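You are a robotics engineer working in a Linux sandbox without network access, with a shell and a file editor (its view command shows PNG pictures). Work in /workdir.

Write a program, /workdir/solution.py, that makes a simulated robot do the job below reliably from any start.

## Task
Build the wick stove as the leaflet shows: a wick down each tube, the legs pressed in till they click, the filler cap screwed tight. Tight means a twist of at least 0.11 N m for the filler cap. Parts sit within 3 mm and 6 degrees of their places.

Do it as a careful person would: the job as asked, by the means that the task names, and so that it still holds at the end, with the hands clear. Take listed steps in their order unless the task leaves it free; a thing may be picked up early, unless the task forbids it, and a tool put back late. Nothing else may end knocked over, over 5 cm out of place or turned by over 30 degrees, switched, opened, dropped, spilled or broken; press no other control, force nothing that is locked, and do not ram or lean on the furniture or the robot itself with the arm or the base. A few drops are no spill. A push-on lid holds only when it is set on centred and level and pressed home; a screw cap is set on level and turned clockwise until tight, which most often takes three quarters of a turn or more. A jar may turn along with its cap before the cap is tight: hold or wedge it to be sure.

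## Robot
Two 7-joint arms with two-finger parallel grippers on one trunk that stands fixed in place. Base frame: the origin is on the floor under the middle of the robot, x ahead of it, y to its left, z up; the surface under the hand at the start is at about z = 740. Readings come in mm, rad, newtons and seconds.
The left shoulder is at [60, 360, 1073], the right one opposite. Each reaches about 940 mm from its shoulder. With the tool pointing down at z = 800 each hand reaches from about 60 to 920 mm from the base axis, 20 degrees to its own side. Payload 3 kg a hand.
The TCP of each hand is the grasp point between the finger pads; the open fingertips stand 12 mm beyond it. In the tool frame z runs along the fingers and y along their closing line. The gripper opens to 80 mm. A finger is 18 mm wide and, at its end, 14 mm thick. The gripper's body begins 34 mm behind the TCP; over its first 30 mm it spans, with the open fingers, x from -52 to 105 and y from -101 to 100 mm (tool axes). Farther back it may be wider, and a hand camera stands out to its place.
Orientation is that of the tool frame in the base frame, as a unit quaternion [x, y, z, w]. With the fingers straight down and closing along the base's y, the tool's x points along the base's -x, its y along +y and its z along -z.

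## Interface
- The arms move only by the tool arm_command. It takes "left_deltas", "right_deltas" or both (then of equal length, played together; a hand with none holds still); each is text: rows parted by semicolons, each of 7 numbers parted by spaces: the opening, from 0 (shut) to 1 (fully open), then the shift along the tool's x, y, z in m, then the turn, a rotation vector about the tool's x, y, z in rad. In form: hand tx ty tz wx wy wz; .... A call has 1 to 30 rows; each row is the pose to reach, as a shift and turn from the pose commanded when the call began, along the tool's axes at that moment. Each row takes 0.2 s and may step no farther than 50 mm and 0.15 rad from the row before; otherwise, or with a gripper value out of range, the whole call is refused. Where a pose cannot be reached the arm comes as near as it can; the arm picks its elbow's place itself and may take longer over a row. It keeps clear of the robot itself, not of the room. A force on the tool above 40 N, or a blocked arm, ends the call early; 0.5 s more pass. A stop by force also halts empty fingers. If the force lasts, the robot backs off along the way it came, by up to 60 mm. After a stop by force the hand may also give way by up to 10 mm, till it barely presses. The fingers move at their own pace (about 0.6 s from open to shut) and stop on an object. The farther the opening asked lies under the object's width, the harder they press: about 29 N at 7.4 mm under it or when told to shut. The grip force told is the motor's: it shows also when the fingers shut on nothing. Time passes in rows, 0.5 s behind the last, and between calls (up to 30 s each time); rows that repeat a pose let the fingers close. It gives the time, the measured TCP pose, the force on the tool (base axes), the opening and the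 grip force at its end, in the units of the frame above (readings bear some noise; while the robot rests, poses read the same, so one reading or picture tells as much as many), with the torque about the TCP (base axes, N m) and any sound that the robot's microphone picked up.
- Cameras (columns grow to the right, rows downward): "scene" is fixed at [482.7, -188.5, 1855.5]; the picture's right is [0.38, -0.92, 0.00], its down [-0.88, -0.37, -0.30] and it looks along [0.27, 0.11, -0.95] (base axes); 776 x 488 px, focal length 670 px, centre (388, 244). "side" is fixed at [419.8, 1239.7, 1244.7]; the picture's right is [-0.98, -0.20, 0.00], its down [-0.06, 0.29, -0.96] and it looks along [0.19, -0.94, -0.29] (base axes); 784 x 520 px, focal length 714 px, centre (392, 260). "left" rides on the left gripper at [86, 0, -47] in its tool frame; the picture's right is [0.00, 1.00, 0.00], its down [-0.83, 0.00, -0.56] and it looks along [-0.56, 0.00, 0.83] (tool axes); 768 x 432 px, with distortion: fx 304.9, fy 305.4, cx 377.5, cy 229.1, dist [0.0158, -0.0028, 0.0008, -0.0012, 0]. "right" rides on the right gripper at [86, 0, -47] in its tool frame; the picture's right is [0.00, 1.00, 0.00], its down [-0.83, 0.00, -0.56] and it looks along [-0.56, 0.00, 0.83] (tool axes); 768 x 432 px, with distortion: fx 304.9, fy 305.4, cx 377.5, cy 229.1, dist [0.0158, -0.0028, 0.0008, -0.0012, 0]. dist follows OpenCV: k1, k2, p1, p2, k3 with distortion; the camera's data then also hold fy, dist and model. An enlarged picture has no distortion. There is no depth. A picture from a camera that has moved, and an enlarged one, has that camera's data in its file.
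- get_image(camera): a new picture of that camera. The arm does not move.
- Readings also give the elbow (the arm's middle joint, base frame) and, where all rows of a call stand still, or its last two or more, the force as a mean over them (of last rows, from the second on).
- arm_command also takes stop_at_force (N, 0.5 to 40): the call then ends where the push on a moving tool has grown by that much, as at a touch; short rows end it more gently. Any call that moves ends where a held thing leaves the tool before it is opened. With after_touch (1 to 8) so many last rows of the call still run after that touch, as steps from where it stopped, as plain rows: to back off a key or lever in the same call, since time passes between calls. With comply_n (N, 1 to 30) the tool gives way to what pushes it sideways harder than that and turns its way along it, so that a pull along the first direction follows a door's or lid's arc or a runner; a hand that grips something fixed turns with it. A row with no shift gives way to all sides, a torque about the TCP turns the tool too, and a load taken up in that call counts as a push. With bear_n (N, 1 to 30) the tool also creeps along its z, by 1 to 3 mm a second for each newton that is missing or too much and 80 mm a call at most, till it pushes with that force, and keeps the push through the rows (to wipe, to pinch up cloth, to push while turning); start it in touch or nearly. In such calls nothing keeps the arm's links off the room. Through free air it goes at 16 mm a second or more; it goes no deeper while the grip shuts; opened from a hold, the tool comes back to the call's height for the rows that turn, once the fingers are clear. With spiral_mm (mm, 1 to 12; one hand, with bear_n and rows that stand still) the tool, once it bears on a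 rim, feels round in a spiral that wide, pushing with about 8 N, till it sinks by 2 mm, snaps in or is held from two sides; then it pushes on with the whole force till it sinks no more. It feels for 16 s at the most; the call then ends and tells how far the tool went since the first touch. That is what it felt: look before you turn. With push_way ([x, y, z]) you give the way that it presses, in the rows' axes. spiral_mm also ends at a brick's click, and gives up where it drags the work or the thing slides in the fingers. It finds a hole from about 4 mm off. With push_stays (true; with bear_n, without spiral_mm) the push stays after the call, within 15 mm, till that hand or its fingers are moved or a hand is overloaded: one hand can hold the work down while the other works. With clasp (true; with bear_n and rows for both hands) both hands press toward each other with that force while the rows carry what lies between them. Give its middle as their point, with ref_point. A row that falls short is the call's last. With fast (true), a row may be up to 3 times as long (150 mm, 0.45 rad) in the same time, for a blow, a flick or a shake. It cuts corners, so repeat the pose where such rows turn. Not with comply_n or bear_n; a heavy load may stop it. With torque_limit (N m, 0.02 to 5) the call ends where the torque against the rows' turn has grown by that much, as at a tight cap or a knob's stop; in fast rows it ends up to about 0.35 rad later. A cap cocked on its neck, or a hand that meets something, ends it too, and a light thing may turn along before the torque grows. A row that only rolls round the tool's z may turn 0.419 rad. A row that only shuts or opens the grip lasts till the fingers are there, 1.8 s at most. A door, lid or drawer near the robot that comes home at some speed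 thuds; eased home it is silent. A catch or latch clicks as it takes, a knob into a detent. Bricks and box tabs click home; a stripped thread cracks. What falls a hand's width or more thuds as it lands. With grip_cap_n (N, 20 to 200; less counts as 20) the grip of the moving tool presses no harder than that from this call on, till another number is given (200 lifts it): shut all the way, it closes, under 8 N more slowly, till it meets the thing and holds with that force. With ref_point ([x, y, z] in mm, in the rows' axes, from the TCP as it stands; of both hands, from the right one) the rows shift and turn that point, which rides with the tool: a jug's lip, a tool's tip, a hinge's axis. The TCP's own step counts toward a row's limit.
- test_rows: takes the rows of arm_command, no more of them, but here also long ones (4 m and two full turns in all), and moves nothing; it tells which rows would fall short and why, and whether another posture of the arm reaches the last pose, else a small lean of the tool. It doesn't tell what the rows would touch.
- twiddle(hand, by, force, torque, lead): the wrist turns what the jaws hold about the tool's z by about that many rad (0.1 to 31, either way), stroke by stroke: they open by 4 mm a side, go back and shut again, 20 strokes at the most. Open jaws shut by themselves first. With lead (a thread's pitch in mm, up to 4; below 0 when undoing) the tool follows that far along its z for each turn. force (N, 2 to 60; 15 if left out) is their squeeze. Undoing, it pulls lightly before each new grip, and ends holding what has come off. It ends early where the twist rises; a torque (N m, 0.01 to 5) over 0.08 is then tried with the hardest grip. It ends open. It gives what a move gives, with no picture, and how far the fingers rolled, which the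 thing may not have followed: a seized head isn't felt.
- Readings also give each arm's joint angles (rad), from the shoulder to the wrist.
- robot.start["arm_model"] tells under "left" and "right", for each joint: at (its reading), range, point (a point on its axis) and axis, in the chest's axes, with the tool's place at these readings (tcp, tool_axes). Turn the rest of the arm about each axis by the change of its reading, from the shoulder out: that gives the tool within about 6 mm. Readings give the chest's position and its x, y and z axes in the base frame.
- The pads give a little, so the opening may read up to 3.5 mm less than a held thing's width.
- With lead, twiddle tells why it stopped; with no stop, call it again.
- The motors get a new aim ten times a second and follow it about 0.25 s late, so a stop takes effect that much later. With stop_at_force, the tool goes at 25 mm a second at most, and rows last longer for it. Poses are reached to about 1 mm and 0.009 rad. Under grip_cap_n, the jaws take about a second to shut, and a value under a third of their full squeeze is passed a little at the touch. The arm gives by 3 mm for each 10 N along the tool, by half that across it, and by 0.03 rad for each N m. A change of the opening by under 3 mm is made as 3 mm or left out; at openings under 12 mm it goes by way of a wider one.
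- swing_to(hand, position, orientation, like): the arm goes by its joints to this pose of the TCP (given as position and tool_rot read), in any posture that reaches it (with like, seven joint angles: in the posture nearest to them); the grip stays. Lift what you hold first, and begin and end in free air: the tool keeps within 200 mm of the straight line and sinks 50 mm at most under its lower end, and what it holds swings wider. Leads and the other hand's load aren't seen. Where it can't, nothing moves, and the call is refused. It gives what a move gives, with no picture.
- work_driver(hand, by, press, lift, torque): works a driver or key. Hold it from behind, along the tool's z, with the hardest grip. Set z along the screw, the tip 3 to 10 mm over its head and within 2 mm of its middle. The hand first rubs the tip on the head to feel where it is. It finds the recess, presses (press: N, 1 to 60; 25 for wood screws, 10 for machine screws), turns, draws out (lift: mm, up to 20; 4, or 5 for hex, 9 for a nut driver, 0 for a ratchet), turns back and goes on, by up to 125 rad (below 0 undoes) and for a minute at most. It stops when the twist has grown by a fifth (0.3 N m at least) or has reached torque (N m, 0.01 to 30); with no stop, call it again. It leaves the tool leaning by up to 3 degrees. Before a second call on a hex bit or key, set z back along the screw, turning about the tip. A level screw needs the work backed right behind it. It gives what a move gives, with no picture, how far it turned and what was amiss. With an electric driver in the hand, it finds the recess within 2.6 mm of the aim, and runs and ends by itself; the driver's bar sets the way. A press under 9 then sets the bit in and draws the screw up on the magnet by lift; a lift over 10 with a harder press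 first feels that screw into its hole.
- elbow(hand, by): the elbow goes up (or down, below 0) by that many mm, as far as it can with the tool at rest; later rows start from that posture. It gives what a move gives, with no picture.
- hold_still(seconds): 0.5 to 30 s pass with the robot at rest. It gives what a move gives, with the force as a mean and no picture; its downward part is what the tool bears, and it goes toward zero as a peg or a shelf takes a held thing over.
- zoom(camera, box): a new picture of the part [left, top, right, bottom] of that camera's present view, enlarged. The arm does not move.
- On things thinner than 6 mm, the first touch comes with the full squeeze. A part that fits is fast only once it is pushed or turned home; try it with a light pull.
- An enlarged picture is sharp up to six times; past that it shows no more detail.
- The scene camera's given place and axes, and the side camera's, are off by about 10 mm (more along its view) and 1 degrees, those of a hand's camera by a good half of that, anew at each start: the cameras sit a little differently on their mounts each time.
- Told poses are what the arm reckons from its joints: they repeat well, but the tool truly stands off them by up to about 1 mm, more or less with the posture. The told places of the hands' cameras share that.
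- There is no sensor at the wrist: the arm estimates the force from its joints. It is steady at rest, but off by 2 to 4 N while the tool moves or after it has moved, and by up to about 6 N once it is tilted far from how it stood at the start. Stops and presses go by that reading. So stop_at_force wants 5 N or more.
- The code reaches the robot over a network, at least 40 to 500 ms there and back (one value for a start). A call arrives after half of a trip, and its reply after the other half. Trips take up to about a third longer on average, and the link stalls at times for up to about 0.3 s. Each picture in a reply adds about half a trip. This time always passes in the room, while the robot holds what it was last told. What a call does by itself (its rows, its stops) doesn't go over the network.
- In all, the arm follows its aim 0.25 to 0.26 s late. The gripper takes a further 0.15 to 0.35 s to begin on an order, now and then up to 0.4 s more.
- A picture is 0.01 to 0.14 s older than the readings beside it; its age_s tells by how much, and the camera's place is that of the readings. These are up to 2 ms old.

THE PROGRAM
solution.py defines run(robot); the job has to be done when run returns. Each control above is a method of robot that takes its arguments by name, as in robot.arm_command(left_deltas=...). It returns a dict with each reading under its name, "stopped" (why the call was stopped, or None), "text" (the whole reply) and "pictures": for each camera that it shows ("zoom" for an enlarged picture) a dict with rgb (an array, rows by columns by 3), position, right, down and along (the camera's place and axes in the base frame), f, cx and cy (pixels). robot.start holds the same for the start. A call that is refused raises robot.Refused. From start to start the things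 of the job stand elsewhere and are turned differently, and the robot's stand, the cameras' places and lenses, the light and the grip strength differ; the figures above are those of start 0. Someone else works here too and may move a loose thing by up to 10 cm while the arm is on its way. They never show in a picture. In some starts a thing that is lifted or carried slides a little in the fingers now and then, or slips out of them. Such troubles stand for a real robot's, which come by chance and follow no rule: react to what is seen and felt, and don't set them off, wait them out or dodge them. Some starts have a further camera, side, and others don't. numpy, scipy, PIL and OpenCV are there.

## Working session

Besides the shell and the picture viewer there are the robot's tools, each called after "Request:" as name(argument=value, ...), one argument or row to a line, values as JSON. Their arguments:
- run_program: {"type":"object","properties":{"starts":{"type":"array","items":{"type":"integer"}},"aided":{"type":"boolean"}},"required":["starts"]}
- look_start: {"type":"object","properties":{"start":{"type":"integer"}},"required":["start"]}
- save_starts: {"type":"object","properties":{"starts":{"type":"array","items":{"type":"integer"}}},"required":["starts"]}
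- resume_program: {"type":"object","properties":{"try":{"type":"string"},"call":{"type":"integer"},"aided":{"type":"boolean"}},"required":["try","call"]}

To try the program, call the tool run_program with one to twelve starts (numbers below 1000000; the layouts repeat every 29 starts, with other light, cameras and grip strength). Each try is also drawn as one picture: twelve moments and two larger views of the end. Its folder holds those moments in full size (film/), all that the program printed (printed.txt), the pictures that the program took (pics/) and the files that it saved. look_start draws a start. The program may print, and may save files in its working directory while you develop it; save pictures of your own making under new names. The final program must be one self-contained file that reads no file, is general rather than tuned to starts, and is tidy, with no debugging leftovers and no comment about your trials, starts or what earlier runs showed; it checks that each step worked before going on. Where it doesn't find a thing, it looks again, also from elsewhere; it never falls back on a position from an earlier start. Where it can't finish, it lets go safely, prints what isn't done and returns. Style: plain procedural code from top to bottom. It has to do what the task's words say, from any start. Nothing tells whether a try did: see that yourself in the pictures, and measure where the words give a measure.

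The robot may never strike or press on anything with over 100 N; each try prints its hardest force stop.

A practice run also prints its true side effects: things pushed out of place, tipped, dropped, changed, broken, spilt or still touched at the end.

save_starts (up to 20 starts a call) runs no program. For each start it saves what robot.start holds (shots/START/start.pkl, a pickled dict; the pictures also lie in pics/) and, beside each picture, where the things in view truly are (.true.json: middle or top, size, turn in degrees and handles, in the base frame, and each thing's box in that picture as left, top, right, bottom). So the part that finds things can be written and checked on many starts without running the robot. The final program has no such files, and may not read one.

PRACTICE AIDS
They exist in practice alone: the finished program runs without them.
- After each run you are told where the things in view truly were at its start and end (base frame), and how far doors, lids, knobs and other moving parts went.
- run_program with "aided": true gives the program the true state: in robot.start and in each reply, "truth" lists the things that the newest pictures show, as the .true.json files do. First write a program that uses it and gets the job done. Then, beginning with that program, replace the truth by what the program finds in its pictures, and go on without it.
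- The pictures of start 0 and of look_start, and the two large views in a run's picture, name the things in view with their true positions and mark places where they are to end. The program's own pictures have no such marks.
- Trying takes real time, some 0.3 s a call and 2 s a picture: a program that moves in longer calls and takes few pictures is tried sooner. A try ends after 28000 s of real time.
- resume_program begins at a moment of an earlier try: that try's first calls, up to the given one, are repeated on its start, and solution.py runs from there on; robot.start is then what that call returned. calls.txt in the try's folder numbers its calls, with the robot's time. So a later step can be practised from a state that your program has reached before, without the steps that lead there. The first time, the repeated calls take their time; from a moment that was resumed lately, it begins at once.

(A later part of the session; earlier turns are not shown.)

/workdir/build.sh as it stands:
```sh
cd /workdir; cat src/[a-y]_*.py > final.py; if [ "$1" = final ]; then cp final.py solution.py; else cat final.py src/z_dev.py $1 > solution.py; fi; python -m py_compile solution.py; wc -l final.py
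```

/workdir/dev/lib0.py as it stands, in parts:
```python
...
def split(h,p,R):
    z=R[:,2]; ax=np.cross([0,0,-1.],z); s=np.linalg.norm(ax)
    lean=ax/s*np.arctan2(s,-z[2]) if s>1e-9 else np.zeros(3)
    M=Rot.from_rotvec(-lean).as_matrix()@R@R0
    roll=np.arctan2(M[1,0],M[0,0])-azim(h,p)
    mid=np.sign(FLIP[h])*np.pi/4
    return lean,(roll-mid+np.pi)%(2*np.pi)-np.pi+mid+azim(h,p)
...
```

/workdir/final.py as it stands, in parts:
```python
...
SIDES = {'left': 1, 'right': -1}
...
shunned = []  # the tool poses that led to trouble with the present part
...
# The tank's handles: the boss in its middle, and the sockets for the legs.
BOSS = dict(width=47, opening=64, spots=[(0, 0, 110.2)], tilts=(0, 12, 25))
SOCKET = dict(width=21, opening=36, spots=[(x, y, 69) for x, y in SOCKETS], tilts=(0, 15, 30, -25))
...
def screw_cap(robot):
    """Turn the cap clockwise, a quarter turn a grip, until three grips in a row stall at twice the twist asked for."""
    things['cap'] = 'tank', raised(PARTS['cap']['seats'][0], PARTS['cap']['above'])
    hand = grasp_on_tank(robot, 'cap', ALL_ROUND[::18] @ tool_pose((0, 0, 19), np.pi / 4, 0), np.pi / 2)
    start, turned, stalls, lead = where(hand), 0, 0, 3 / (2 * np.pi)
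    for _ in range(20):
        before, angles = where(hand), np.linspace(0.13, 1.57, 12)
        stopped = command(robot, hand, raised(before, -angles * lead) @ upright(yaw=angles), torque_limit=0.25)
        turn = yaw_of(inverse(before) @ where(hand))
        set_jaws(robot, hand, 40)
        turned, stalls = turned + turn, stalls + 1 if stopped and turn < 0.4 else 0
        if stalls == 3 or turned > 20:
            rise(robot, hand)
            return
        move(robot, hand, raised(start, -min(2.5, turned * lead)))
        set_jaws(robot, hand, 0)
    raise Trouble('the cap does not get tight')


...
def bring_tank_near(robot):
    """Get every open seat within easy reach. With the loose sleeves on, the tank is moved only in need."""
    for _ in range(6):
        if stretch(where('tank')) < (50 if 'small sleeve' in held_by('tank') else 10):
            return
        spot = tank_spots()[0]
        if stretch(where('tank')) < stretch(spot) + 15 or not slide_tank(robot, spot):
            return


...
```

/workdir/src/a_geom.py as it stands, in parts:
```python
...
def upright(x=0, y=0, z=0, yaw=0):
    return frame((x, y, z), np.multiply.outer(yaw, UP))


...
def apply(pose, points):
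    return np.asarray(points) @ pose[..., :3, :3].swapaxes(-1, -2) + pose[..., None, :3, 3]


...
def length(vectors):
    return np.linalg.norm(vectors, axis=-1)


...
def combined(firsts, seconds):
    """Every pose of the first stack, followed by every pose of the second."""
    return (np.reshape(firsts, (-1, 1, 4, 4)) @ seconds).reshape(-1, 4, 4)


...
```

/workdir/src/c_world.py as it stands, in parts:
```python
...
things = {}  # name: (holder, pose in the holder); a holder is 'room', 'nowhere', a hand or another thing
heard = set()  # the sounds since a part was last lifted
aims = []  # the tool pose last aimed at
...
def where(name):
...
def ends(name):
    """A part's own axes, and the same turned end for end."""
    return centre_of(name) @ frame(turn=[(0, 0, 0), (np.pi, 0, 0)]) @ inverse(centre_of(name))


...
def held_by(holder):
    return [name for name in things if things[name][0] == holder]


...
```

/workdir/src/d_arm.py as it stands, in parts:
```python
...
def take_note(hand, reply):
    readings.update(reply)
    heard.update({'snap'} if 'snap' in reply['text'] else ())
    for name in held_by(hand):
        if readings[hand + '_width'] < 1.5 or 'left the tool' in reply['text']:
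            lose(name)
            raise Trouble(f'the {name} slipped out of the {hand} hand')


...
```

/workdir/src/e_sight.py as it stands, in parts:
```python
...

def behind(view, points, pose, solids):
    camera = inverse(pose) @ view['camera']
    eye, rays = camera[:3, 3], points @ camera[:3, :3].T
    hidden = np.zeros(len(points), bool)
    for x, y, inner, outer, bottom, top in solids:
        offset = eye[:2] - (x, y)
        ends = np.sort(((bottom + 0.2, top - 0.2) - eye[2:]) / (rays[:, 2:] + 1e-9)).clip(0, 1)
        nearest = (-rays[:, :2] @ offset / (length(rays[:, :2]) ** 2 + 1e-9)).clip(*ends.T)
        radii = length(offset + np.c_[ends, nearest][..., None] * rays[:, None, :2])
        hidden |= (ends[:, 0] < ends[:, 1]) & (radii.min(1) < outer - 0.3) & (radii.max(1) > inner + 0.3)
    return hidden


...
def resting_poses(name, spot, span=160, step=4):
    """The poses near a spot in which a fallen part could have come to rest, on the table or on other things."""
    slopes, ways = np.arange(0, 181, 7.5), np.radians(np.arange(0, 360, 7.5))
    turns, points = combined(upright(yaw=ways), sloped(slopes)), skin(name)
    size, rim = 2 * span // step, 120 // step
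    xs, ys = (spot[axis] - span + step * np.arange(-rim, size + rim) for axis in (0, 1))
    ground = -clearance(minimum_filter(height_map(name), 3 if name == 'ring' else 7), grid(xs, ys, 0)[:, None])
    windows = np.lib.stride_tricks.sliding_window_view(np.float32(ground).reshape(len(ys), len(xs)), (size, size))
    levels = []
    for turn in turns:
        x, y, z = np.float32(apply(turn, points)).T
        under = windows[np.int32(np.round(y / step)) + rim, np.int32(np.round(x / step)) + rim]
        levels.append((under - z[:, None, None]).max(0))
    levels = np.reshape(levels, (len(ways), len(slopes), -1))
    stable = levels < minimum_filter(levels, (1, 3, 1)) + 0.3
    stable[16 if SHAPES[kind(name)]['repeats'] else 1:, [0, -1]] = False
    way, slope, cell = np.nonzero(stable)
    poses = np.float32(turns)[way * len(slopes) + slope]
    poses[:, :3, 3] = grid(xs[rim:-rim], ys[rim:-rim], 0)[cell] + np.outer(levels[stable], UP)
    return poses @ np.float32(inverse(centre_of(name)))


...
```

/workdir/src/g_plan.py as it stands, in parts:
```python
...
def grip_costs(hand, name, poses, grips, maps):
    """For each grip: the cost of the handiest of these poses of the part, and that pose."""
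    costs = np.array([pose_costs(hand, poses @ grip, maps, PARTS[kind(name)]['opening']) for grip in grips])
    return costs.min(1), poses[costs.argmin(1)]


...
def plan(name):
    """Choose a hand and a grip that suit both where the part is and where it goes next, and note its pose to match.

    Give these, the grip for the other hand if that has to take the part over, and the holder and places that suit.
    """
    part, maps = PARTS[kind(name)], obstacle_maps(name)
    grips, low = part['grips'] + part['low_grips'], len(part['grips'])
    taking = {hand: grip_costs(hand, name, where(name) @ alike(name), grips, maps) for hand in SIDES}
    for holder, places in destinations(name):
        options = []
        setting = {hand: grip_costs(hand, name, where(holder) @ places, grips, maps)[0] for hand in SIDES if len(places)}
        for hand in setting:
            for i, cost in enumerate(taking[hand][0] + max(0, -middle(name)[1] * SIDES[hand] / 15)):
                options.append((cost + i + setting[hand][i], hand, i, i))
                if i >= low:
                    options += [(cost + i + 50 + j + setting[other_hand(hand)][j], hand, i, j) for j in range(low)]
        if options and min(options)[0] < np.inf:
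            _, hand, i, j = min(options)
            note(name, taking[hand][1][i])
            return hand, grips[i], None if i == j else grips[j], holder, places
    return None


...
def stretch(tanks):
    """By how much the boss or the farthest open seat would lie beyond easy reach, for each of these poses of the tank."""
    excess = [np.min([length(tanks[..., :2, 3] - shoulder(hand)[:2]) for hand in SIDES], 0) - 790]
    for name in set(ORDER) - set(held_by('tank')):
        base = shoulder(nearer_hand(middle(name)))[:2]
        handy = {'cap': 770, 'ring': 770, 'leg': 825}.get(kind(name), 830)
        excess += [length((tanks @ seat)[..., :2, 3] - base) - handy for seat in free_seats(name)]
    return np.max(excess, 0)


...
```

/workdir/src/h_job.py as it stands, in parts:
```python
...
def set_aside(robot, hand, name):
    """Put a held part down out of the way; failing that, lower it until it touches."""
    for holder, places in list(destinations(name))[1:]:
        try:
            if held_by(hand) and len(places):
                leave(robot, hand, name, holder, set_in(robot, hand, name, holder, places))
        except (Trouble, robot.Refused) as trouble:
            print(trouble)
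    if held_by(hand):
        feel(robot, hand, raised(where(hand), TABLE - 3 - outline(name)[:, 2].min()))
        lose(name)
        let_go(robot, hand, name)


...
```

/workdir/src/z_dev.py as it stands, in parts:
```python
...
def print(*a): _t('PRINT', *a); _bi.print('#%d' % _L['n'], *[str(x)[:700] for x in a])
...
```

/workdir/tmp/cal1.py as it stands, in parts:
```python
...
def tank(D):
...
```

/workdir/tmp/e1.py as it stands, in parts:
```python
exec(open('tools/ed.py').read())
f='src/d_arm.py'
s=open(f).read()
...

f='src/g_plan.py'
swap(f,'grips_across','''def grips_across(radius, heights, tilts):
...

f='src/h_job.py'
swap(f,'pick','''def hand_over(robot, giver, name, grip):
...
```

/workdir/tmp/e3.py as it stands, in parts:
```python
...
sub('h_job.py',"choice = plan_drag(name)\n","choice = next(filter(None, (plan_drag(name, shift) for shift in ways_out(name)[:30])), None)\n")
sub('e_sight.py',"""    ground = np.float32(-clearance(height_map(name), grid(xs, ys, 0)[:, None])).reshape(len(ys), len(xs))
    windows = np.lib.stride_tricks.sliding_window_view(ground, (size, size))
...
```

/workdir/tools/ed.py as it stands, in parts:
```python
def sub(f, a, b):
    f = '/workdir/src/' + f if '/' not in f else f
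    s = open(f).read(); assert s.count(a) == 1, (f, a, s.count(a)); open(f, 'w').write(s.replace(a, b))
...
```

```bash
cd /workdir && cat dev/e9.py; for r in runs/00[5-9]* runs/010*; do echo == $r; head -c 2500 $r/printed.txt | cut -c1-220 | head -30; done
```

```text
def run(robot):
    init(robot)
    h='right'
    N=at(tr('filler cap')[0]['centre'],835); T=at(truth('stove tank',S['r'])[0]['centre'],0); a=np.arctan2(*(N-T)[1::-1]); R=Rz(a+.75)@R0
    go(h,at(N,900),R,grip=.5); go(h,at(N,860),R); move(h,N,R,step=5)
    for lim in (.2,.2,.2,.2,.25,.3,.35,.4,.5):
        go(h,N,R); call('arm_command',right_deltas='0 0 0 0 0 0 0');m0=S['r']['right_moment'][2]
        r=call('arm_command',right_deltas=';'.join('0 0 0 0 0 0 %.3f'%(.1*i) for i in range(1,16)),torque_limit=lim)
        print(lim,'turned %.2f'%Rot.from_matrix(R.T@pose(h)[1]).as_rotvec()[2],m0,r['right_moment'][2],r['right_grasp_force'],(r['stopped'] or '')[:200 if lim==.25 else 20],[l for l in r['text'].split('\n') if 'heard' in l],end=' ')
        r=call('arm_command',right_deltas='.5 0 0 0 0 0 0');c=tr('filler cap',quiet=True)[0]; print(r['right_moment'][2],c['yaw'],c['foot_top_z'],truth('stove tank',S['r'])[0]['yaw'])
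    go(h,at(N,900))
== runs/005_start10
   TRUTH stove tank [771.0, 2.0, 792.0] -79.0 0 [740.0, 844.0] 
jaws 0 t 13.2 p [770.9, 1.8, 849.5] F [-0.1, 0.9, 2.2] M [0.02, 0.06, -0.05] w 47.5 g 22.9  
mv e[ 0.2  0.  -1.5] t 17.0 p [680.2, 0.0, 849.0] F [-0.3, 0.3, -3.1] M [0.1, 0.15, -0.13] w 47.2 g 22.0  
jaws 64 t 19.2 p [680.1, 0.2, 850.5] F [-0.4, 1.5, 0.2] M [-0.06, 0.09, -0.09] w 64.2 g 0.0  
   TRUTH stove tank [684.0, 2.0, 792.0] -74.0 0 [740.0, 844.0] 
   TRUTH filler cap [683.0, -252.0, 751.0] -81.0 0 [740.0, 762.0] 
mv e[-0.8  0.  -1.1] t 26.5 p [682.2, -252.0, 755.9] F [-1.4, 1.1, 1.6] M [-0.08, -0.11, 0.05] w 52.2 g 0.0  
jaws 0 t 27.9 p [682.3, -252.0, 756.0] F [-1.2, 0.9, 1.6] M [-0.06, -0.09, 0.04] w 31.0 g 22.9  
   TRUTH filler cap [683.0, -251.0, 955.0] -81.0 1 [944.0, 967.0] 
mv e[-0.1 -0.4 -0.3] t 34.2 p [587.8, -26.0, 849.7] F [-0.5, 2.3, 1.5] M [-0.16, 0.1, 0.03] w 31.0 g 23.3  
mv e[ 0.   0.1 18.3] t 37.8 p [587.9, -25.5, 833.3] F [0.2, 0.9, 3.0] M [0.03, 0.17, 0.12] w 31.0 g 23.0 stopped in row 13 (right hand): the force on the tool changed by as much as was asked; the commanded pose now lies 
   TRUTH filler cap [589.0, -24.0, 828.0] -46.0 0 [817.0, 840.0] 
CALLS
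turn 0 t 39.9 p [587.8, -25.0, 833.1] F [-2.1, 1.6, 4.5] M [0.07, 0.04, -0.02] w 31.0 g 23.1  
turn 1 t 41.7 p [587.8, -24.3, 832.9] F [-2.6, 3.4, 5.0] M [-0.19, 0.04, 0.02] w 31.0 g 22.9  
   TRUTH filler cap [589.0, -24.0, 828.0] -94.0 0 [817.0, 839.0] 
-74.0
turn 2 t 43.9 p [588.0, -23.9, 832.7] F [-3.6, 2.5, 5.2] M [-0.1, -0.07, 0.02] w 31.0 g 23.3  
turn 3 t 45.7 p [588.5, -23.8, 832.5] F [-0.6, 4.0, 5.7] M [-0.18, 0.06, -0.04] w 31.0 g 23.3  
   TRUTH filler cap [589.0, -25.0, 828.0] -142.0 0 [817.0, 839.0] 
-74.0
turn 4 t 47.7 p [588.9, -24.0, 832.3] F [-1.7, 3.4, 4.1] M [-0.06, -0.13, -0.05] w 31.0 g 22.8  
turn 5 t 49.5 p [588.9, -24.3, 832.1] F [-1.2, 3.3, 5.1] M [-0.09, -0.07, 0.03] w 31.0 g 23.4  
   TRUTH filler cap [588.0, -26.0, 827.0] 172.0 0 [816.0, 838.0] 
-76.0
turn 6 t 51.5 p [589.4, -24.7, 831.9] F [2.5, 2.0, 6.9] M [-0.18, 0.03, 0.11] w 31.0 g 23.0  
turn 7 t 53.3 p [590.0, -25.4, 831.7] F [1.9, 0.8, 5.7] M [-0.14, 0.09, 0.02] w 30.8 g 23.3  
   TRUTH filler cap [588.0, -26.0, 827.0] 124.0 0 [816.0, 838.0] 
-76.0
turn 8 t 55.3 p [589.9, -26.1, 831.5] F [-0.9, -1.2, 7.5] M [0.04, 0.02
== runs/006_start10
   TRUTH filler cap [595.0, -23.0, 826.0] 28.0 0 [815.0, 837.0] 
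mv e[ 0.   0.4 -0.8] t 78.0 p [595.0, -22.6, 837.2] F [-0.6, -0.4, 0.4] M [0.09, 0.0, 0.01] w 39.8 g 0.1  
mv e[0.1 0.  0.4] t 78.8 p [595.1, -23.0, 838.4] F [-0.5, -0.4, 1.1] M [0.1, 0.0, -0.04] w 39.8 g 0.1  
jaws 0 t 80.2 p [595.2, -23.6, 838.4] F [1.1, -2.0, 0.8] M [0.03, 0.03, -0.04] w 31.0 g 22.8  
turn 0 t 82.0 p [595.2, -23.5, 838.2] F [-0.2, -1.1, 3.5] M [-0.05, 0.06, 0.01] w 31.0 g 23.4  
   TRUTH filler cap [595.0, -23.0, 826.0] 4.0 0 [815.0, 837.0] 
-79.0 [690.0, -4.0, 792.0]
turn 1 t 84.0 p [595.2, -23.4, 837.9] F [-0.8, -0.6, 4.2] M [-0.03, -0.02, 0.03] w 31.0 g 23.0  
   TRUTH filler cap [595.0, -23.0, 826.0] -20.0 0 [815.0, 837.0] 
-79.0 [690.0, -4.0, 792.0]
turn 2 t 86.0 p [595.5, -23.5, 837.9] F [-0.9, -0.4, 4.0] M [0.02, -0.21, -0.12] w 31.0 g 23.2  
   TRUTH filler cap [595.0, -23.0, 826.0] -45.0 0 [815.0, 837.0] 
-79.0 [690.0, -4.0, 792.0]
turn 3 t 88.0 p [595.5, -23.5, 837.7] F [-2.0, 0.0, 3.9] M [-0.04, -0.17, -0.01] w 31.0 g 23.1  
   TRUTH filler cap [595.0, -23.0, 825.0] -69.0 0 [814.0, 836.0] 
-79.0 [690.0, -4.0, 792.0]
turn 4 t 90.0 p [595.5, -23.6, 837.5] F [-0.8, 0.7, 2.6] M [0.0, -0.03, 0.03] w 31.0 g 23.4  
   TRUTH filler cap [595.0, -23.0, 825.0] -92.0 0 [814.0, 836.0] 
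-79.0 [690.0, -4.0, 792.0]
turn 5 t 92.0 p [595.5, -23.8, 837.1] F [-1.2, 0.2, 4.3] M [-0.02, 0.07, -0.03] w 31.0 g 22.7  
   TRUTH filler cap [595.0, -23.0, 825.0] -116.0 0 [814.0, 836.0] 
-79.0 [690.0, -4.0, 792.0]
turn 6 t 93.9 p [595.5, -23.8, 836.9] F [-2.0, -0.3, 3.8] M [-0.01, -0.12, 0.05] w 31.0 g 23.4  
   TRUTH filler cap [595.0, -23.0, 825.0] -141.0 0 [814.0, 836.0] 
-79.0 [690.0, -4.0, 792.0]
turn 7 t 95.9 p [595.5, -23.8, 836.7] F [-1.1, -0.9, 3.5] M [0.05, -0.06, 0.0] w 31.0 g 23.2  
   TRUTH filler cap [595.0, -23.0, 825.0] -164.0 0 [814.0, 836.0] 
-79.0 [690.0, -4.0, 792.0]
turn 8 t 97.9 p [595.2, -23.6, 836.4] F [-0.3, 1.0, 4.4] M [-0.13, 0.04, 0.13] w 31.0 g 23.6  
   TRUTH filler cap [595.0, -23.0, 824.0] 172.0 0 [813.0, 835.0] 
== runs/007_start10
   TRUTH filler cap [597.0, -23.0, 824.0] 100.0 0 [813.0, 835.0] 
mv e[-0.3 -0.3 -0.3] t 117.7 p [596.7, -23.3, 836.7] F [-0.7, -0.5, 1.6] M [0.04, 0.02, -0.06] w 44.0 g 0.0  
mv e[-0.4 -0.4 -0.3] t 118.5 p [596.6, -23.4, 836.7] F [-0.9, -0.6, 1.9] M [0.04, -0.02, -0.04] w 44.0 g 0.0  
jaws 0 t 120.4 p [596.6, -23.3, 836.8] F [-0.7, -0.1, 2.3] M [0.0, 0.02, -0.06] w 31.2 g 22.6  
turn 0 t 122.0 p [596.6, -23.3, 836.7] F [-0.8, 1.0, 4.0] M [-0.11, 0.1, -0.07] w 31.2 g 23.0  
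       88.0 [813.0, 835.0] -79.0 [692.0, -3.0, 792.0]
turn 1 t 123.8 p [596.6, -23.3, 836.6] F [-0.2, 1.8, 3.1] M [-0.08, 0.05, 0.05] w 31.2 g 23.1  
       75.0 [813.0, 835.0] -79.0 [692.0, -3.0, 792.0]
turn 2 t 125.6 p [596.6, -23.3, 836.5] F [0.3, -0.1, 3.6] M [0.09, 0.14, 0.1] w 31.2 g 23.0  
       64.0 [812.0, 834.0] -79.0 [692.0, -3.0, 792.0]
turn 3 t 127.4 p [596.6, -23.3, 836.4] F [-1.2, 0.6, 3.4] M [0.02, -0.03, 0.08] w 31.2 g 23.1  
       52.0 [812.0, 834.0] -79.0 [692.0, -3.0, 792.0]
turn 4 t 129.2 p [596.6, -23.3, 836.3] F [-1.3, 1.0, 4.3] M [-0.07, -0.11, 0.1] w 31.2 g 22.9  
       39.0 [812.0, 834.0] -79.0 [692.0, -3.0, 792.0]
turn 5 t 131.0 p [596.6, -23.3, 836.2] F [0.0, 3.3, 2.5] M [-0.2, -0.01, -0.04] w 31.2 g 23.5  
       28.0 [812.0, 834.0] -79.0 [692.0, -3.0, 792.0]
turn 6 t 132.7 p [596.9, -23.4, 836.0] F [-0.8, 1.3, 4.1] M [-0.12, 0.09, -0.01] w 31.2 g 23.4  
       15.0 [812.0, 834.0] -79.0 [692.0, -3.0, 792.0]
turn 7 t 134.5 p [596.9, -23.5, 835.9] F [-0.3, 0.4, 3.9] M [-0.04, 0.04, 0.02] w 31.2 g 22.5  
       3.0 [812.0, 834.0] -79.0 [692.0, -3.0, 792.0]
turn 8 t 136.3 p [596.9, -23.5, 835.9] F [-1.0, 1.4, 3.4] M [-0.07, -0.04, -0.01] w 31.2 g 22.8  
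       -8.0 [812.0, 834.0] -79.0 [692.0, -3.0, 792.0]
turn 9 t 138.1 p [596.9, -23.5, 835.8] F [-2.3, 1.5, 5.2] M [-0.14, 0.03, -0.06] w 31.2 g 23.0  
       -21.0 [812.0, 834.0] -79.0 [692.0, -3.0, 792.0]
turn 10 t 139.9 p [596.9, -23.5, 835.7] F [-1.7, 0.1, 4.8] M [0.08, 0.1, 0.1] w 31.2 g 23.0  
       -33.0 [812.0, 834.0] -79.0 [692.0, -3.0, 792.0]
turn 11 t 141.7 p [596.9, -23.5, 835.6] F [-1.4, -0.8, 4.4] M [0.07, 0.0, 0.17] w 31.2 g 22.9  
       -44.0 [812.0, 834.0] -79.0 [692.0, -3.0, 792.0]
turn 12 t 143.5 p [596.7, -23.2, 835.2] F [0.2, 0.3, 2.7] M [0.01, 0.13, 0.06] w 31.0 g 23.2  
       -51.0 [811.0, 833.0] -79.0 [692.0, -3.0, 792.0]
== runs/008_start10
   TRUTH stove tank [693.0, -19.0, 792.0] -85.0 0 [740.0, 844.0] 
jaws 0 t 186.7 p [700.4, 283.4, 804.6] F [-0.3, -0.3, 1.2] M [0.08, 0.0, 0.37] w 7.0 g 22.8  
 t 188.1 p [700.5, 284.0, 840.3] F [-0.8, 0.9, -1.5] M [0.08, -0.04, 0.22] w 7.0 g 22.5  
hole [659.41476618 -42.51663389   0.        ]
mv e[0.4 0.1 0.2] t 192.7 p [659.8, -42.4, 900.2] F [-0.4, -0.3, -0.4] M [0.01, -0.1, 0.23] w 7.0 g 23.0  
   TRUTH cotton wick [660.0, -42.0, 873.0] 1 [842.0, 905.0]
zoom [311, 234, 446, 369] 3.24 times; it has an f, cx and cy of its own
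mv e[-0.5 -0.2  0.5] t 195.9 p [658.9, -42.7, 880.5] F [-0.4, 0.2, 2.0] M [-0.07, 0.04, 0.15] w 7.0 g 22.8  
   TRUTH cotton wick [659.0, -42.0, 853.0] 0 [822.0, 885.0]
mv e[ 0.9 -0.2  5.2] t 198.9 p [660.3, -42.7, 856.2] F [-0.6, -0.3, 2.5] M [-0.06, 0.08, 0.38] w 7.0 g 23.1 stopped in row 10 (left hand): the force on the tool changed by as much as was asked; the  
   TRUTH cotton wick [660.0, -43.0, 829.0] 0 [798.0, 861.0]
jaws 20 t 200.4 p [659.9, -42.9, 857.8] F [0.2, 0.2, 3.9] M [0.07, 0.02, 0.17] w 20.2 g 0.0  
   TRUTH cotton wick [660.0, -44.0, 821.0] 0 [790.0, 853.0]
jaws 0 t 207.9 p [698.6, 244.3, 804.1] F [-0.1, -0.5, 0.7] M [0.03, -0.02, 0.33] w 7.0 g 23.4  
 t 209.3 p [699.0, 243.3, 840.5] F [-0.3, -1.2, -1.4] M [0.0, 0.09, 0.28] w 7.0 g 22.7  
hole [732.15861927 -36.32734873   0.        ]
mv e[-0.2  0.6 -0.2] t 213.8 p [732.0, -35.7, 899.8] F [0.0, -0.6, 1.7] M [0.0, 0.15, 0.22] w 7.0 g 23.4  
   TRUTH cotton wick [732.0, -35.0, 873.0] 0 [842.0, 905.0]
zoom [311, 234, 446, 369] 3.24 times; it has an f, cx and cy of its own
mv e[ 0.   0.3 12.2] t 216.1 p [732.2, -36.0, 892.2] F [-0.6, -0.2, 2.0] M [-0.07, 0.07, -0.03] w 7.0 g 22.9 stopped in row 7 (left hand): the force on the tool changed by as much as was asked; the c 
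   TRUTH cotton wick [732.0, -36.0, 866.0] 0 [834.0, 897.0]
mv e[ 0.   0.3 41.3] t 217.5 p [732.2, -36.0, 892.3] F [-0.3, 0.2, 1.3] M [-0.07, -0.05, 0.19] w 7.0 g 22.8 stopped in row 3 (left hand): the force on the tool changed by as much as was asked; the c 
   TRUTH cotton wick [732.0, -36.0, 866.0] 0 [834.0, 897.0]
jaws 20 t 219.0 p [732.3, -36.0, 892.3] F [-0.4, 0.1, 1.4] M [0.05, -0.17, 0.31] w 20.0 g 0.0  
   TRUTH cotton wick [730.0, -37.0, 822.0] 0 [790.0, 853.0]
jaws 0 t 226.1 p [696.2, 203.6, 804.3] F [-0.1, 0.5, 1.1] M [-0.14, -0.05, 0.13] w 7.2 g 23.2  
 t 227.5 p [697.3, 204.1, 839.5] F [0.0, 0.6, -2.4] M [-0.02, 0.18, 0.09] w 7.2 g 23.6  
hole [689.42661455  21.84398262   0.        ]
mv e
== runs/009_start10
t 167.9 [ 597  -24 1000] q [1.251, 0.433, -0.778, 1.813, 0.342, 1.038, 2.028] e [ 173 -202 1335] 0.3 
t 176.7 [ 550 -400 1050] q [1.084, -0.581, -1.117, 2.442, -0.747, 0.833, -2.62] e [  58 -521 1357] -0.3 
   TRUTH stove leg [604.0, -198.0, 811.0] -90.0 0 [746.0, 877.0] 
   TRUTH stove leg [604.0, -243.0, 811.0] -90.0 0 [746.0, 877.0] 
   TRUTH stove leg [604.0, -288.0, 811.0] -90.0 0 [746.0, 877.0] 
t 178.7 [ 604 -198 1050] q [2.15, -0.368, -1.756, 2.002, -0.41, 1.114, -2.85] e [ 198 -423 1362] 0.8 
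t 180.3 [ 604 -198  900] q [2.429, -0.576, -2.101, 2.112, -0.684, 0.836, -2.684] e [ 263 -441 1315] 2.3 
t 181.9 [ 604 -198  850] q [2.51, -0.656, -2.211, 2.112, -0.785, 0.763, -2.625] e [ 286 -444 1293] 1.2 
jaws 0 t 183.3 p [603.3, -198.2, 850.1] F [-1.1, 0.4, 1.7] M [-0.06, -0.09, 0.06] w 11.0 g 22.9  
t 184.9 [ 604 -198 1040] q [2.166, -0.372, -1.778, 2.018, -0.41, 1.082, -2.857] e [ 200 -423 1361] -1.1 
   TRUTH stove tank [693.0, -19.0, 792.0] -85.0 0 [740.0, 844.0] 
t 186.3 [ 653 -105 1040] q [2.632, -0.602, -2.014, 1.693, -0.578, 1.22, -2.789] e [ 278 -396 1313] -0.1 
t 187.7 [ 653 -105  925] q [2.688, -0.75, -2.124, 1.787, -0.738, 1.042, -2.698] e [ 313 -406 1274] 0.8 
t 190.9 [ 653 -105  886] q [2.679, -0.843, -2.112, 1.78, -0.838, 1.03, -2.651] e [ 328 -415 1252] 19.0 True
jaws 24 t 192.8 p [654.0, -104.4, 894.0] F [-1.4, 2.4, 1.9] M [-0.2, -0.05, 0.07] w 24.0 g 0.1  
t 194.4 [ 653 -105 1040] q [2.576, -0.689, -1.92, 1.7, -0.677, 1.25, -2.733] e [ 289 -414 1299] 1.6 
   TRUTH stove leg [653.0, -104.0, 856.0] -82.0 0 [790.0, 921.0]
t 196.1 [ 604 -243 1050] q [1.632, -0.464, -1.379, 2.304, -0.745, 0.686, -2.639] e [ 148 -482 1363] -0.6 
t 197.5 [ 604 -243  900] q [2.239, -0.468, -2.114, 2.335, -1.073, 0.374, -2.37] e [ 227 -458 1336] -0.9 
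t 199.3 [ 604 -243  850] q [2.393, -0.567, -2.304, 2.285, -1.285, 0.33, -2.201] e [ 260 -462 1310] 0.4 
jaws 0 t 200.7 p [604.0, -243.2, 849.4] F [-0.1, -0.6, 0.1] M [0.06, 0.0, 0.1] w 10.5 g 22.7  
t 202.4 [ 604 -243 1040] q [1.635, -0.419, -1.396, 2.318, -0.702, 0.648, -2.655] e [ 148 -470 1367] -0.1 
   TRUTH stove tank [694.0, -18.0, 792.0] -85.0 0 [740.0, 844.0] 
t 206.8 [ 789  -10 1040] q [0.367, 0.7, 0.12, 1.234, -0.105, 0.86, -3.093] e [ 305 -255 1262] 0.3 
t 208.8 [789 -10 925] q [0.384, 0.822, 0.086, 1.319, -0.087, 0.654, -3.1] e [ 324 -246 1228] 0.6 
t 212.2 [789 -10 886] q [0.382, 0.874, 0.087, 1.316, -0.099, 0.606, -3.093] e [ 331 -243 1213] 10.9 
jaws 24 t 214.8 p [789.1, -9.9, 892.7] F [-0.3, 0.8, 1.
== runs/010_start1
[0, 0, -8.0] 3 0 {} err [-0.5  0.  -0.3] [0. 0. 0.] [-0.4, 0.2, 0.1]
[0, 0, -8.0] 3 0 {} err [-0.2  0.2  0.2] [ 0. -0. -2.] [-0.5, -0.4, -0.2]
[0, 0, -8.0] 3 0 {} err [-0.2 -0.1  0.3] [0. 0. 0.] [-0.7, -0.4, -0.3]
[0, 0, -8.0] 3 0 {} err [-0.3 -0.3  0.5] [0. 0. 0.] [0.2, 0.2, -0.2]
[0, 0, -8.0] 3 0 {} err [-0.2 -0.4 -0.2] [0. 0. 0.] [-0.1, 0.6, 0.5]
[0, 0, 0.0] 2 0 {} err [-0.1 -0.3  0. ] [0. 0. 0.] [0.1, 0.7, 0.4]
[0, 0, 0.0] 2 0 {} err [-0.2 -0.3 -0.1] [0. 0. 0.] [0.0, 0.6, 0.4]
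[0, 0, 0.0] 2 0 {} err [-0.1 -0.3  0. ] [0. 0. 0.] [0.1, 0.6, 0.4]
[0, 0, -2.0] 2 3 {} err [-0.1 -0.2  0.1] [0. 0. 0.] [-0.7, 0.4, 0.1]
[0, 0, -2.0] 2 3 {} err [-0.1 -0.3  0. ] [0. 0. 0.] [-0.6, 1.0, 0.4]
[0, 0, -2.0] 2 3 {} err [0.  0.1 0.2] [0. 0. 0.] [-0.5, 0.9, 0.6]
[0, 0, -2.0] 2 3 {} err [-0.1  0.   0.2] [0. 0. 0.] [-1.1, 1.0, 1.3]
[0, 0, -8.0] 4 0 {'stop_at_force': 6} err [-0.6 -0.4  0.3] [0. 0. 0.] [-0.6, 0.9, 1.0]
[0, 0, -8.0] 4 0 {'stop_at_force': 6} err [-0.5 -0.3  0.3] [0. 0. 0.] [-0.9, 0.4, -0.1]
[0, 0, -8.0] 4 0 {'stop_at_force': 6} err [-0.6 -0.1  0.6] [0. 0. 0.] [-1.0, 0.3, 0.2]
[0, 0, -8.0] 4 0 {'stop_at_force': 6} err [-0.1 -0.1  0.6] [0. 0. 0.] [-1.0, -0.1, 0.3]
[0.3, 0, 0] 1 0 {} err [-0.4 -0.1  0.7] [0. 0. 0.] [-1.1, -0.1, 0.3]
[0.3, 0, 0] 1 0 {} err [-0.1  0.5  0.9] [0. 0. 0.] [-1.4, -0.3, -0.2]
[0.3, 0, 0] 1 0 {} err [ 0.1 -0.3  0.8] [0. 0. 0.] [-1.5, -0.3, 0.0]
[0.3, 0, 0] 1 0 {} err [-0.2 -0.3  0.7] [0. 0. 0.] [-1.4, -0.3, -0.1]
[0.3, 0, 0] 1 0 {} err [-0.5 -0.3  0.8] [0. 0. 0.] [-1.4, -0.3, -0.1]
[0, 0.3, 0] 1 0 {} err [ 0.5 -0.2  0.7] [0. 0. 0.] [-1.4, -0.4, -0.3]
[0, 0.3, 0] 1 0 {} err [ 0.4 -0.5  0.6] [0. 0. 0.] [-1.4, -0.3, -0.4]
[0, 0.3, 0] 1 0 {} err [-0.3  0.2 -0.5] [0. 0. 0.] [-0.8, -0.3, -0.6]
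[0, 0.3, 0] 1 0 {} err [-0.1 -0.2 -0.2] [0. 0. 0.] [-0.8, -0.3, -0.6]
[0, 0.3, 0] 1 0 {} err [-0.2 -0.5 -0.3] [0. 0. 0.] [-0.9, -0.3, -0.6]
[0, 0, 8.0] 3 0 {} err [0.1 0.1 0.3] [0. 0. 0.] [-0.4, -0.1, 0.1]
[0, 0, 8.0] 3 0 {} err [0.1 0.2 0.1] [0. 0. 0.] [0.3, -0.4, 0.2]
[0, 0, 8.0] 3 0 {} err [0.  0.  0.3] [0. 0. 0.] [0.8, -0.5, 0.5]
1.02 times; it has an f, cx and cy of its own {'position': array([ 802.4,   79.3, 1017.8]), 'right': array([-0.3574, -0.9339,  0.0023]), 'down': array([-0.9049,  0.347 ,  0.2464]), 'along': array([-0.2309,  0.086 , -0.96
```

```bash
cd /workdir && grep -l "for lim in" runs/*/solution.py | while read f; do cat $(dirname $f)/printed.txt | cut -c1-200 | tail -12; done; cat > solution.py <<'E'
import numpy as np
def run(robot):
    def tr():
        T=robot.get_image(camera='scene')['truth']
        return [(t['name'][-4:],t['yaw'],t['centre']) for t in T if t['name'] in ('filler cap','stove tank')]
    def cmd(rows,**k): return robot.arm_command(right_deltas=';'.join('%g 0 0 0 0 0 %.4f'%r for r in rows),**k)
    q=robot.start['right_joint angles'][6]
    print(tr())
    for lim in (.25,.25,.25,.25,.25,.25,.35,.35,.5,.5,.8):
        r=cmd([(0,a) for a in np.linspace(.13,1.57,12)],torque_limit=lim); d=r['right_joint angles'][6]-q
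        print(lim,'rolled %.0f deg'%np.degrees(d),r['right_moment'][2],bool(r['stopped']),[l for l in r['text'].split('\n') if 'heard' in l],end=' ')
        cmd([(.5,0)]*2)
        T=robot.get_image(camera='right')['truth']; print([(t['name'][-4:],t['yaw'],t['centre']) for t in T if t['name'] in ('filler cap','stove tank')])
        cmd([(.5,-a) for a in np.linspace(0,d,13)[1:]]); r=cmd([(0,0)]*2); q=r['right_joint angles'][6]
    print('undo')
    for lim in (.08,.11,.15,.2,.25,.3):
        r=cmd([(0,-a) for a in np.linspace(.02,.3,15)],torque_limit=lim); d=r['right_joint angles'][6]-q
        print(lim,'rolled %.0f deg'%np.degrees(d),r['right_moment'][2],bool(r['stopped']),end=' ')
        cmd([(.5,0)]*2)
        T=robot.get_image(camera='right')['truth']; print([(t['name'][-4:],t['yaw'],t['centre']) for t in T if t['name'] in ('filler cap','stove tank')])
        cmd([(.5,-a) for a in np.linspace(0,d,4)[1:]]); r=cmd([(0,0)]*2); q=r['right_joint angles'][6]
E
```

```text
   TRUTH filler cap [597.0, -23.0, 824.0] 100.0 0 [813.0, 835.0] 
mv e[ 0.2 -0.4 -0.1] t 118.9 p [597.2, -23.4, 834.9] F [-0.3, 0.1, 0.0] M [0.06, 0.02, 0.1] w 39.0 g 0.0  
0.2 turned 1.49 0.11 0.05 23.0  [] 0.08 14.0 [812.0, 834.0] -79.0
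0.2 turned 0.84 -0.09 -0.09 23.1 stopped in row 9 (ri [] 0.01 -34.0 [812.0, 834.0] -79.0
0.2 turned 0.37 0.0 -0.07 22.9 stopped in row 6 (ri [] 0.03 -44.0 [812.0, 834.0] -79.0
0.2 turned 0.13 -0.1 0.02 22.5 stopped in row 3 (ri [] 0.02 -51.0 [811.0, 833.0] -79.0
0.25 turned 0.06 0.0 0.02 23.3 stopped in row 2 (right hand): the torque grew by the amount asked; the commanded pose is now the measured one [] 0.08 -50.0 [812.0, 834.0] -79.0
0.3 turned 0.10 0.08 0.09 22.9 stopped in row 3 (ri [] 0.09 -51.0 [811.0, 833.0] -79.0
0.35 turned 1.50 0.15 0.18 23.1  [] 0.07 -52.0 [811.0, 833.0] -80.0
0.4 turned 0.16 0.01 0.04 22.7 stopped in row 3 (ri [] 0.07 -52.0 [811.0, 833.0] -80.0
0.5 turned 1.50 0.11 0.15 23.7  [] 0.08 -53.0 [811.0, 833.0] -81.0
```

Request:
resume_program(
  try="023_start67",
  call=98,
  aided=true,
)

```text
start 67: the program ran to its end; ended at 327 s after 86 calls; force stops 0; side effects: stove cap is still touched; picture: runs/025_start67/film.png
truly, at the start (base frame, mm): stove tank middle [805.0, 71.0, 792.0], turned -80.0 degrees; cotton wick middle [677.0, 335.0, 777.0], turned -91.0 degrees; cotton wick middle [716.0, 334.0, 777.0], turned -91.0 degrees; cotton wick middle [676.0, 295.0, 777.0], turned -91.0 degrees; cotton wick middle [716.0, 294.0, 777.0], turned -91.0 degrees; cotton wick middle [675.0, 255.0, 777.0], turned -91.0 degrees; cotton wick middle [715.0, 254.0, 777.0], turned -91.0 degrees; small burner sleeve middle [624.0, 428.0, 776.0], turned -8.0 degrees; large burner sleeve middle [924.0, 309.0, 775.0], turned -12.0 degrees; pan ring middle [847.0, -273.0, 755.0], turned 75.0 degrees; filler cap middle [734.0, -108.0, 751.0], turned 102.0 degrees; stove leg middle [608.0, -163.0, 811.0], turned -106.0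 degrees; stove leg middle [596.0, -206.0, 811.0], turned -106.0 degrees; stove leg middle [584.0, -249.0, 811.0], turned -106.0 degrees; leg block middle [596.0, -206.0, 755.0], turned -106.0 degrees; wick block middle [696.0, 294.0, 753.0], turned -91.0 degrees
truly, at the end (base frame, mm): stove tank middle [693.0, 51.0, 792.0], turned -126.0 degrees; cotton wick middle [677.0, 335.0, 777.0], turned -91.0 degrees; cotton wick middle [716.0, 334.0, 777.0], turned -91.0 degrees; cotton wick middle [676.0, 295.0, 777.0], turned -91.0 degrees; cotton wick middle [716.0, 294.0, 777.0], turned -91.0 degrees; cotton wick middle [675.0, 255.0, 777.0], turned -91.0 degrees; cotton wick middle [715.0, 254.0, 777.0], turned -91.0 degrees; small burner sleeve middle [624.0, 428.0, 776.0], turned -8.0 degrees; large burner sleeve middle [924.0, 309.0, 775.0], turned -12.0 degrees; pan ring middle [847.0, -273.0, 755.0], turned 75.0 degrees; filler cap middle [614.0, 107.0, 823.0], turned 148.0 degrees; stove leg middle [608.0, -163.0, 811.0], turned -106.0 degrees; stove leg middle [596.0, -206.0, 811.0], turned -106.0 degrees; stove leg middle [584.0, -249.0, 811.0], turned -106.0 degrees; wick block middle [696.0, 294.0, 753.0], turned -91.0 degrees; leg block middle [596.0, -206.0, 755.0], turned -106.0 degrees
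[('tank', -119.0, [699.0, 57.0, 792.0]), (' cap', -173.0, [613.0, 103.0, 823.0])]
0.25 rolled 66 deg 0.02 True [] [('tank', -119.0, [699.0, 57.0, 792.0]), (' cap', 113.0, [613.0, 103.0, 823.0])]
0.25 rolled 10 deg 0.12 True [] [('tank', -119.0, [698.0, 57.0, 792.0]), (' cap', 103.0, [613.0, 103.0, 822.0])]
0.25 rolled 8 deg 0.1 True [] [('tank', -120.0, [698.0, 56.0, 792.0]), (' cap', 104.0, [614.0, 104.0, 823.0])]
0.25 rolled 9 deg -0.03 True [] [('tank', -120.0, [697.0, 56.0, 792.0]), (' cap', 102.0, [614.0, 105.0, 823.0])]
0.25 rolled 8 deg 0.01 True [] [('tank', -121.0, [697.0, 55.0, 792.0]), (' cap', 102.0, [614.0, 105.0, 823.0])]
0.25 rolled 7 deg -0.04 True [] [('tank', -122.0, [697.0, 54.0, 792.0]), (' cap', 102.0, [614.0, 106.0, 823.0])]
0.35 rolled 10 deg -0.05 True [] [('tank', -122.0, [696.0, 54.0, 792.0]), (' cap', 100.0, [615.0, 106.0, 823.0])]
0.35 rolled 11 deg -0.29 True [] [('tank', -123.0, [696.0, 53.0, 792.0]), (' cap', 100.0, [615.0, 106.0, 823.0])]
0.5 rolled 13 deg -0.05 True [] [('tank', -124.0, [695.0, 53.0, 792.0]), (' cap', 99.0, [615.0, 107.0, 823.0])]
0.5 rolled 12 deg -0.03 True [] [('tank', -125.0, [695.0, 52.0, 792.0]), (' cap', 98.0, [615.0, 107.0, 823.0])]
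0.8 rolled 81 deg 0.06 False [] [('tank', -126.0, [693.0, 50.0, 792.0]), (' cap', 96.0, [614.0, 107.0, 822.0])]
undo
0.08 rolled -1 deg 0.09 True [('tank', -126.0, [693.0, 51.0, 792.0]), (' cap', 97.0, [614.0, 107.0, 823.0])]
0.11 rolled -0 deg 0.05 True [('tank', -126.0, [693.0, 51.0, 792.0]), (' cap', 97.0, [614.0, 107.0, 823.0])]
0.15 rolled -0 deg 0.06 True [('tank', -126.0, [693.0, 51.0, 792.0]), (' cap', 97.0, [614.0, 107.0, 823.0])]
0.2 rolled -15 deg -0.03 False [('tank', -126.0, [693.0, 51.0, 792.0]), (' cap', 114.0, [614.0, 107.0, 823.0])]
0.25 rolled -15 deg 0.03 False [('tank', -126.0, [693.0, 50.0, 792.0]), (' cap', 131.0, [614.0, 107.0, 823.0])]
0.3 rolled -15 deg -0.08 False [('tank', -126.0, [693.0, 51.0, 792.0]), (' cap', 148.0, [614.0, 107.0, 823.0])]
```

```bash
cd /workdir && cat tools/ed.py && python - <<'E'
exec(open('tools/ed.py').read())
import os
def s(f,a,b):
    p='src/'+f; t=open(p).read(); assert t.count(a)==1,(f,a,t.count(a)); open(p,'w').write(t.replace(a,b))
s('g_plan.py',"spots=[(0, 0, 110.2)]","spots=[(0, 0, 108.4)]")
s('h_job.py','''    """Get every open seat within easy reach. With the loose sleeves on, the tank is moved only in need."""''',
 '''    """Get every open seat within easy reach. The more there is on the tank, the less readily it is moved."""''')
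s('h_job.py',"< (50 if 'small sleeve' in held_by('tank') else 10):","< 10 + 5 * min(8, len(held_by('tank'))):")
s('d_arm.py',"    heard.update({'snap'} if 'snap' in reply['text'] else ())\n","    if 'snap' in reply['text']:\n        heard.add('snap')\n")
s('c_world.py',"heard = set()  # the sounds since a part was last lifted","heard = set()  # holds 'snap' if there has been a click since a part was last lifted")
s('h_job.py','''until three grips in a row stall at twice the twist asked for."""''','''until three grips in a row stall at twice the twist asked for.

    It also ends once the fingers have rolled far past the thread's length; the cap's height then tells if it is home.
    """''')
E
bash build.sh; awk 'length>120{print FILENAME": "FNR": "length}' src/[a-h]*.py; python - <<'E'
import ast,collections
t=ast.parse(open('/workdir/final.py').read())
uses=collections.Counter(n.id for n in ast.walk(t) if isinstance(n,ast.Name) and isinstance(n.ctx,ast.Load))
for n in t.body:
    names=[n.name] if isinstance(n,(ast.FunctionDef,ast.ClassDef)) else [x.id for x in n.targets] if isinstance(n,ast.Assign) else [(a.asname or a.name) for a in n.names] if isinstance(n,(ast.Import,ast.ImportFrom)) else []
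    for x in names:
        if not uses[x]: print('unused',x)
top={n.name for n in t.body if isinstance(n,ast.FunctionDef)}
for f in t.body:
    if isinstance(f,ast.FunctionDef):
        st={n.id for n in ast.walk(f) if isinstance(n,ast.Name) and isinstance(n.ctx,ast.Store)}|{a.arg for a in f.args.args}
        ld={n.id for n in ast.walk(f) if isinstance(n,ast.Name) and isinstance(n.ctx,ast.Load)}
        if st-ld-{'_'}: print(f.name,'unused locals',st-ld-{'_'})
        if st&top: print(f.name,'shadows',st&top)
E
```

```text
def sub(f, a, b):
    f = '/workdir/src/' + f if '/' not in f else f
    s = open(f).read(); assert s.count(a) == 1, (f, a, s.count(a)); open(f, 'w').write(s.replace(a, b))
def swap(f, name, new):
    """replace a top-level function"""
    import re
    f = '/workdir/src/' + f if '/' not in f else f; s = open(f).read()
    m = re.search(r'^def %s\(.*?(?=\n\n\n|\n\Z)' % name, s, re.S | re.M); assert m, name
    open(f, 'w').write(s[:m.start()] + new.strip('\n') + s[m.end():])
1458 final.py
src/g_plan.py: 139: 121
src/g_plan.py: 191: 122
unused run
behind shadows {'nearest', 'ends'}
resting_poses shadows {'turns'}
```

```bash
cd /workdir && python - <<'E'
exec(open('tools/ed.py').read())
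sub('e_sight.py','''        ends = np.sort(((bottom + 0.2, top - 0.2) - eye[2:]) / (rays[:, 2:] + 1e-9)).clip(0, 1)
        nearest = (-rays[:, :2] @ offset / (length(rays[:, :2]) ** 2 + 1e-9)).clip(*ends.T)
        radii = length(offset + np.c_[ends, nearest][..., None] * rays[:, None, :2])
        hidden |= (ends[:, 0] < ends[:, 1]) &''','''        span = np.sort(((bottom + 0.2, top - 0.2) - eye[2:]) / (rays[:, 2:] + 1e-9)).clip(0, 1)
        closest = (-rays[:, :2] @ offset / (length(rays[:, :2]) ** 2 + 1e-9)).clip(*span.T)
        radii = length(offset + np.c_[span, closest][..., None] * rays[:, None, :2])
        hidden |= (span[:, 0] < span[:, 1]) &''')
sub('e_sight.py','''def behind(view, points, pose, solids):
''','''def behind(view, points, pose, solids):
    """Which of these points, given in the camera's axes, the solids hide."""
''')
sub('e_sight.py',"    turns, points = combined(upright(yaw=ways)","    attitudes, points = combined(upright(yaw=ways)")
sub('e_sight.py',"    for turn in turns:\n        x, y, z = np.float32(apply(turn, points)).T","    for attitude in attitudes:\n        x, y, z = np.float32(apply(attitude, points)).T")
sub('e_sight.py',"np.float32(turns)[way","np.float32(attitudes)[way")
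sub('g_plan.py','''        options = []
        setting = {hand: grip_costs(hand, name, where(holder) @ places, grips, maps)[0] for hand in SIDES if len(places)}
        for hand in setting:
''','''        options = []
        setting = {hand: grip_costs(hand, name, where(holder) @ places, grips, maps)[0] for hand in SIDES}
        for hand in SIDES:
''')
sub('h_job.py',"if held_by(hand) and len(places):","if held_by(hand):")
sub('g_plan.py','''"""By how much the boss or the farthest open seat would lie beyond easy reach, for each of these poses of the tank."""''',
 '''"""For each of these poses of the tank: how far its boss or its farthest open seat lies beyond easy reach."""''')
sub('h_job.py','''        except (Trouble, robot.Refused) as trouble:
            print(trouble)
            shunned.extend(aims)
            # The sleeves stand loose, so they are checked again after any trouble.
''','''        except Exception as trouble:
            # Whatever went wrong, the step is begun afresh. The sleeves stand loose, so they are checked again too.
            print(trouble)
            shunned.extend(aims)
''')
E
bash build.sh; awk 'length>120{print FILENAME": "FNR": "length}' src/[a-h]*.py
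```

```text
1459 final.py
```

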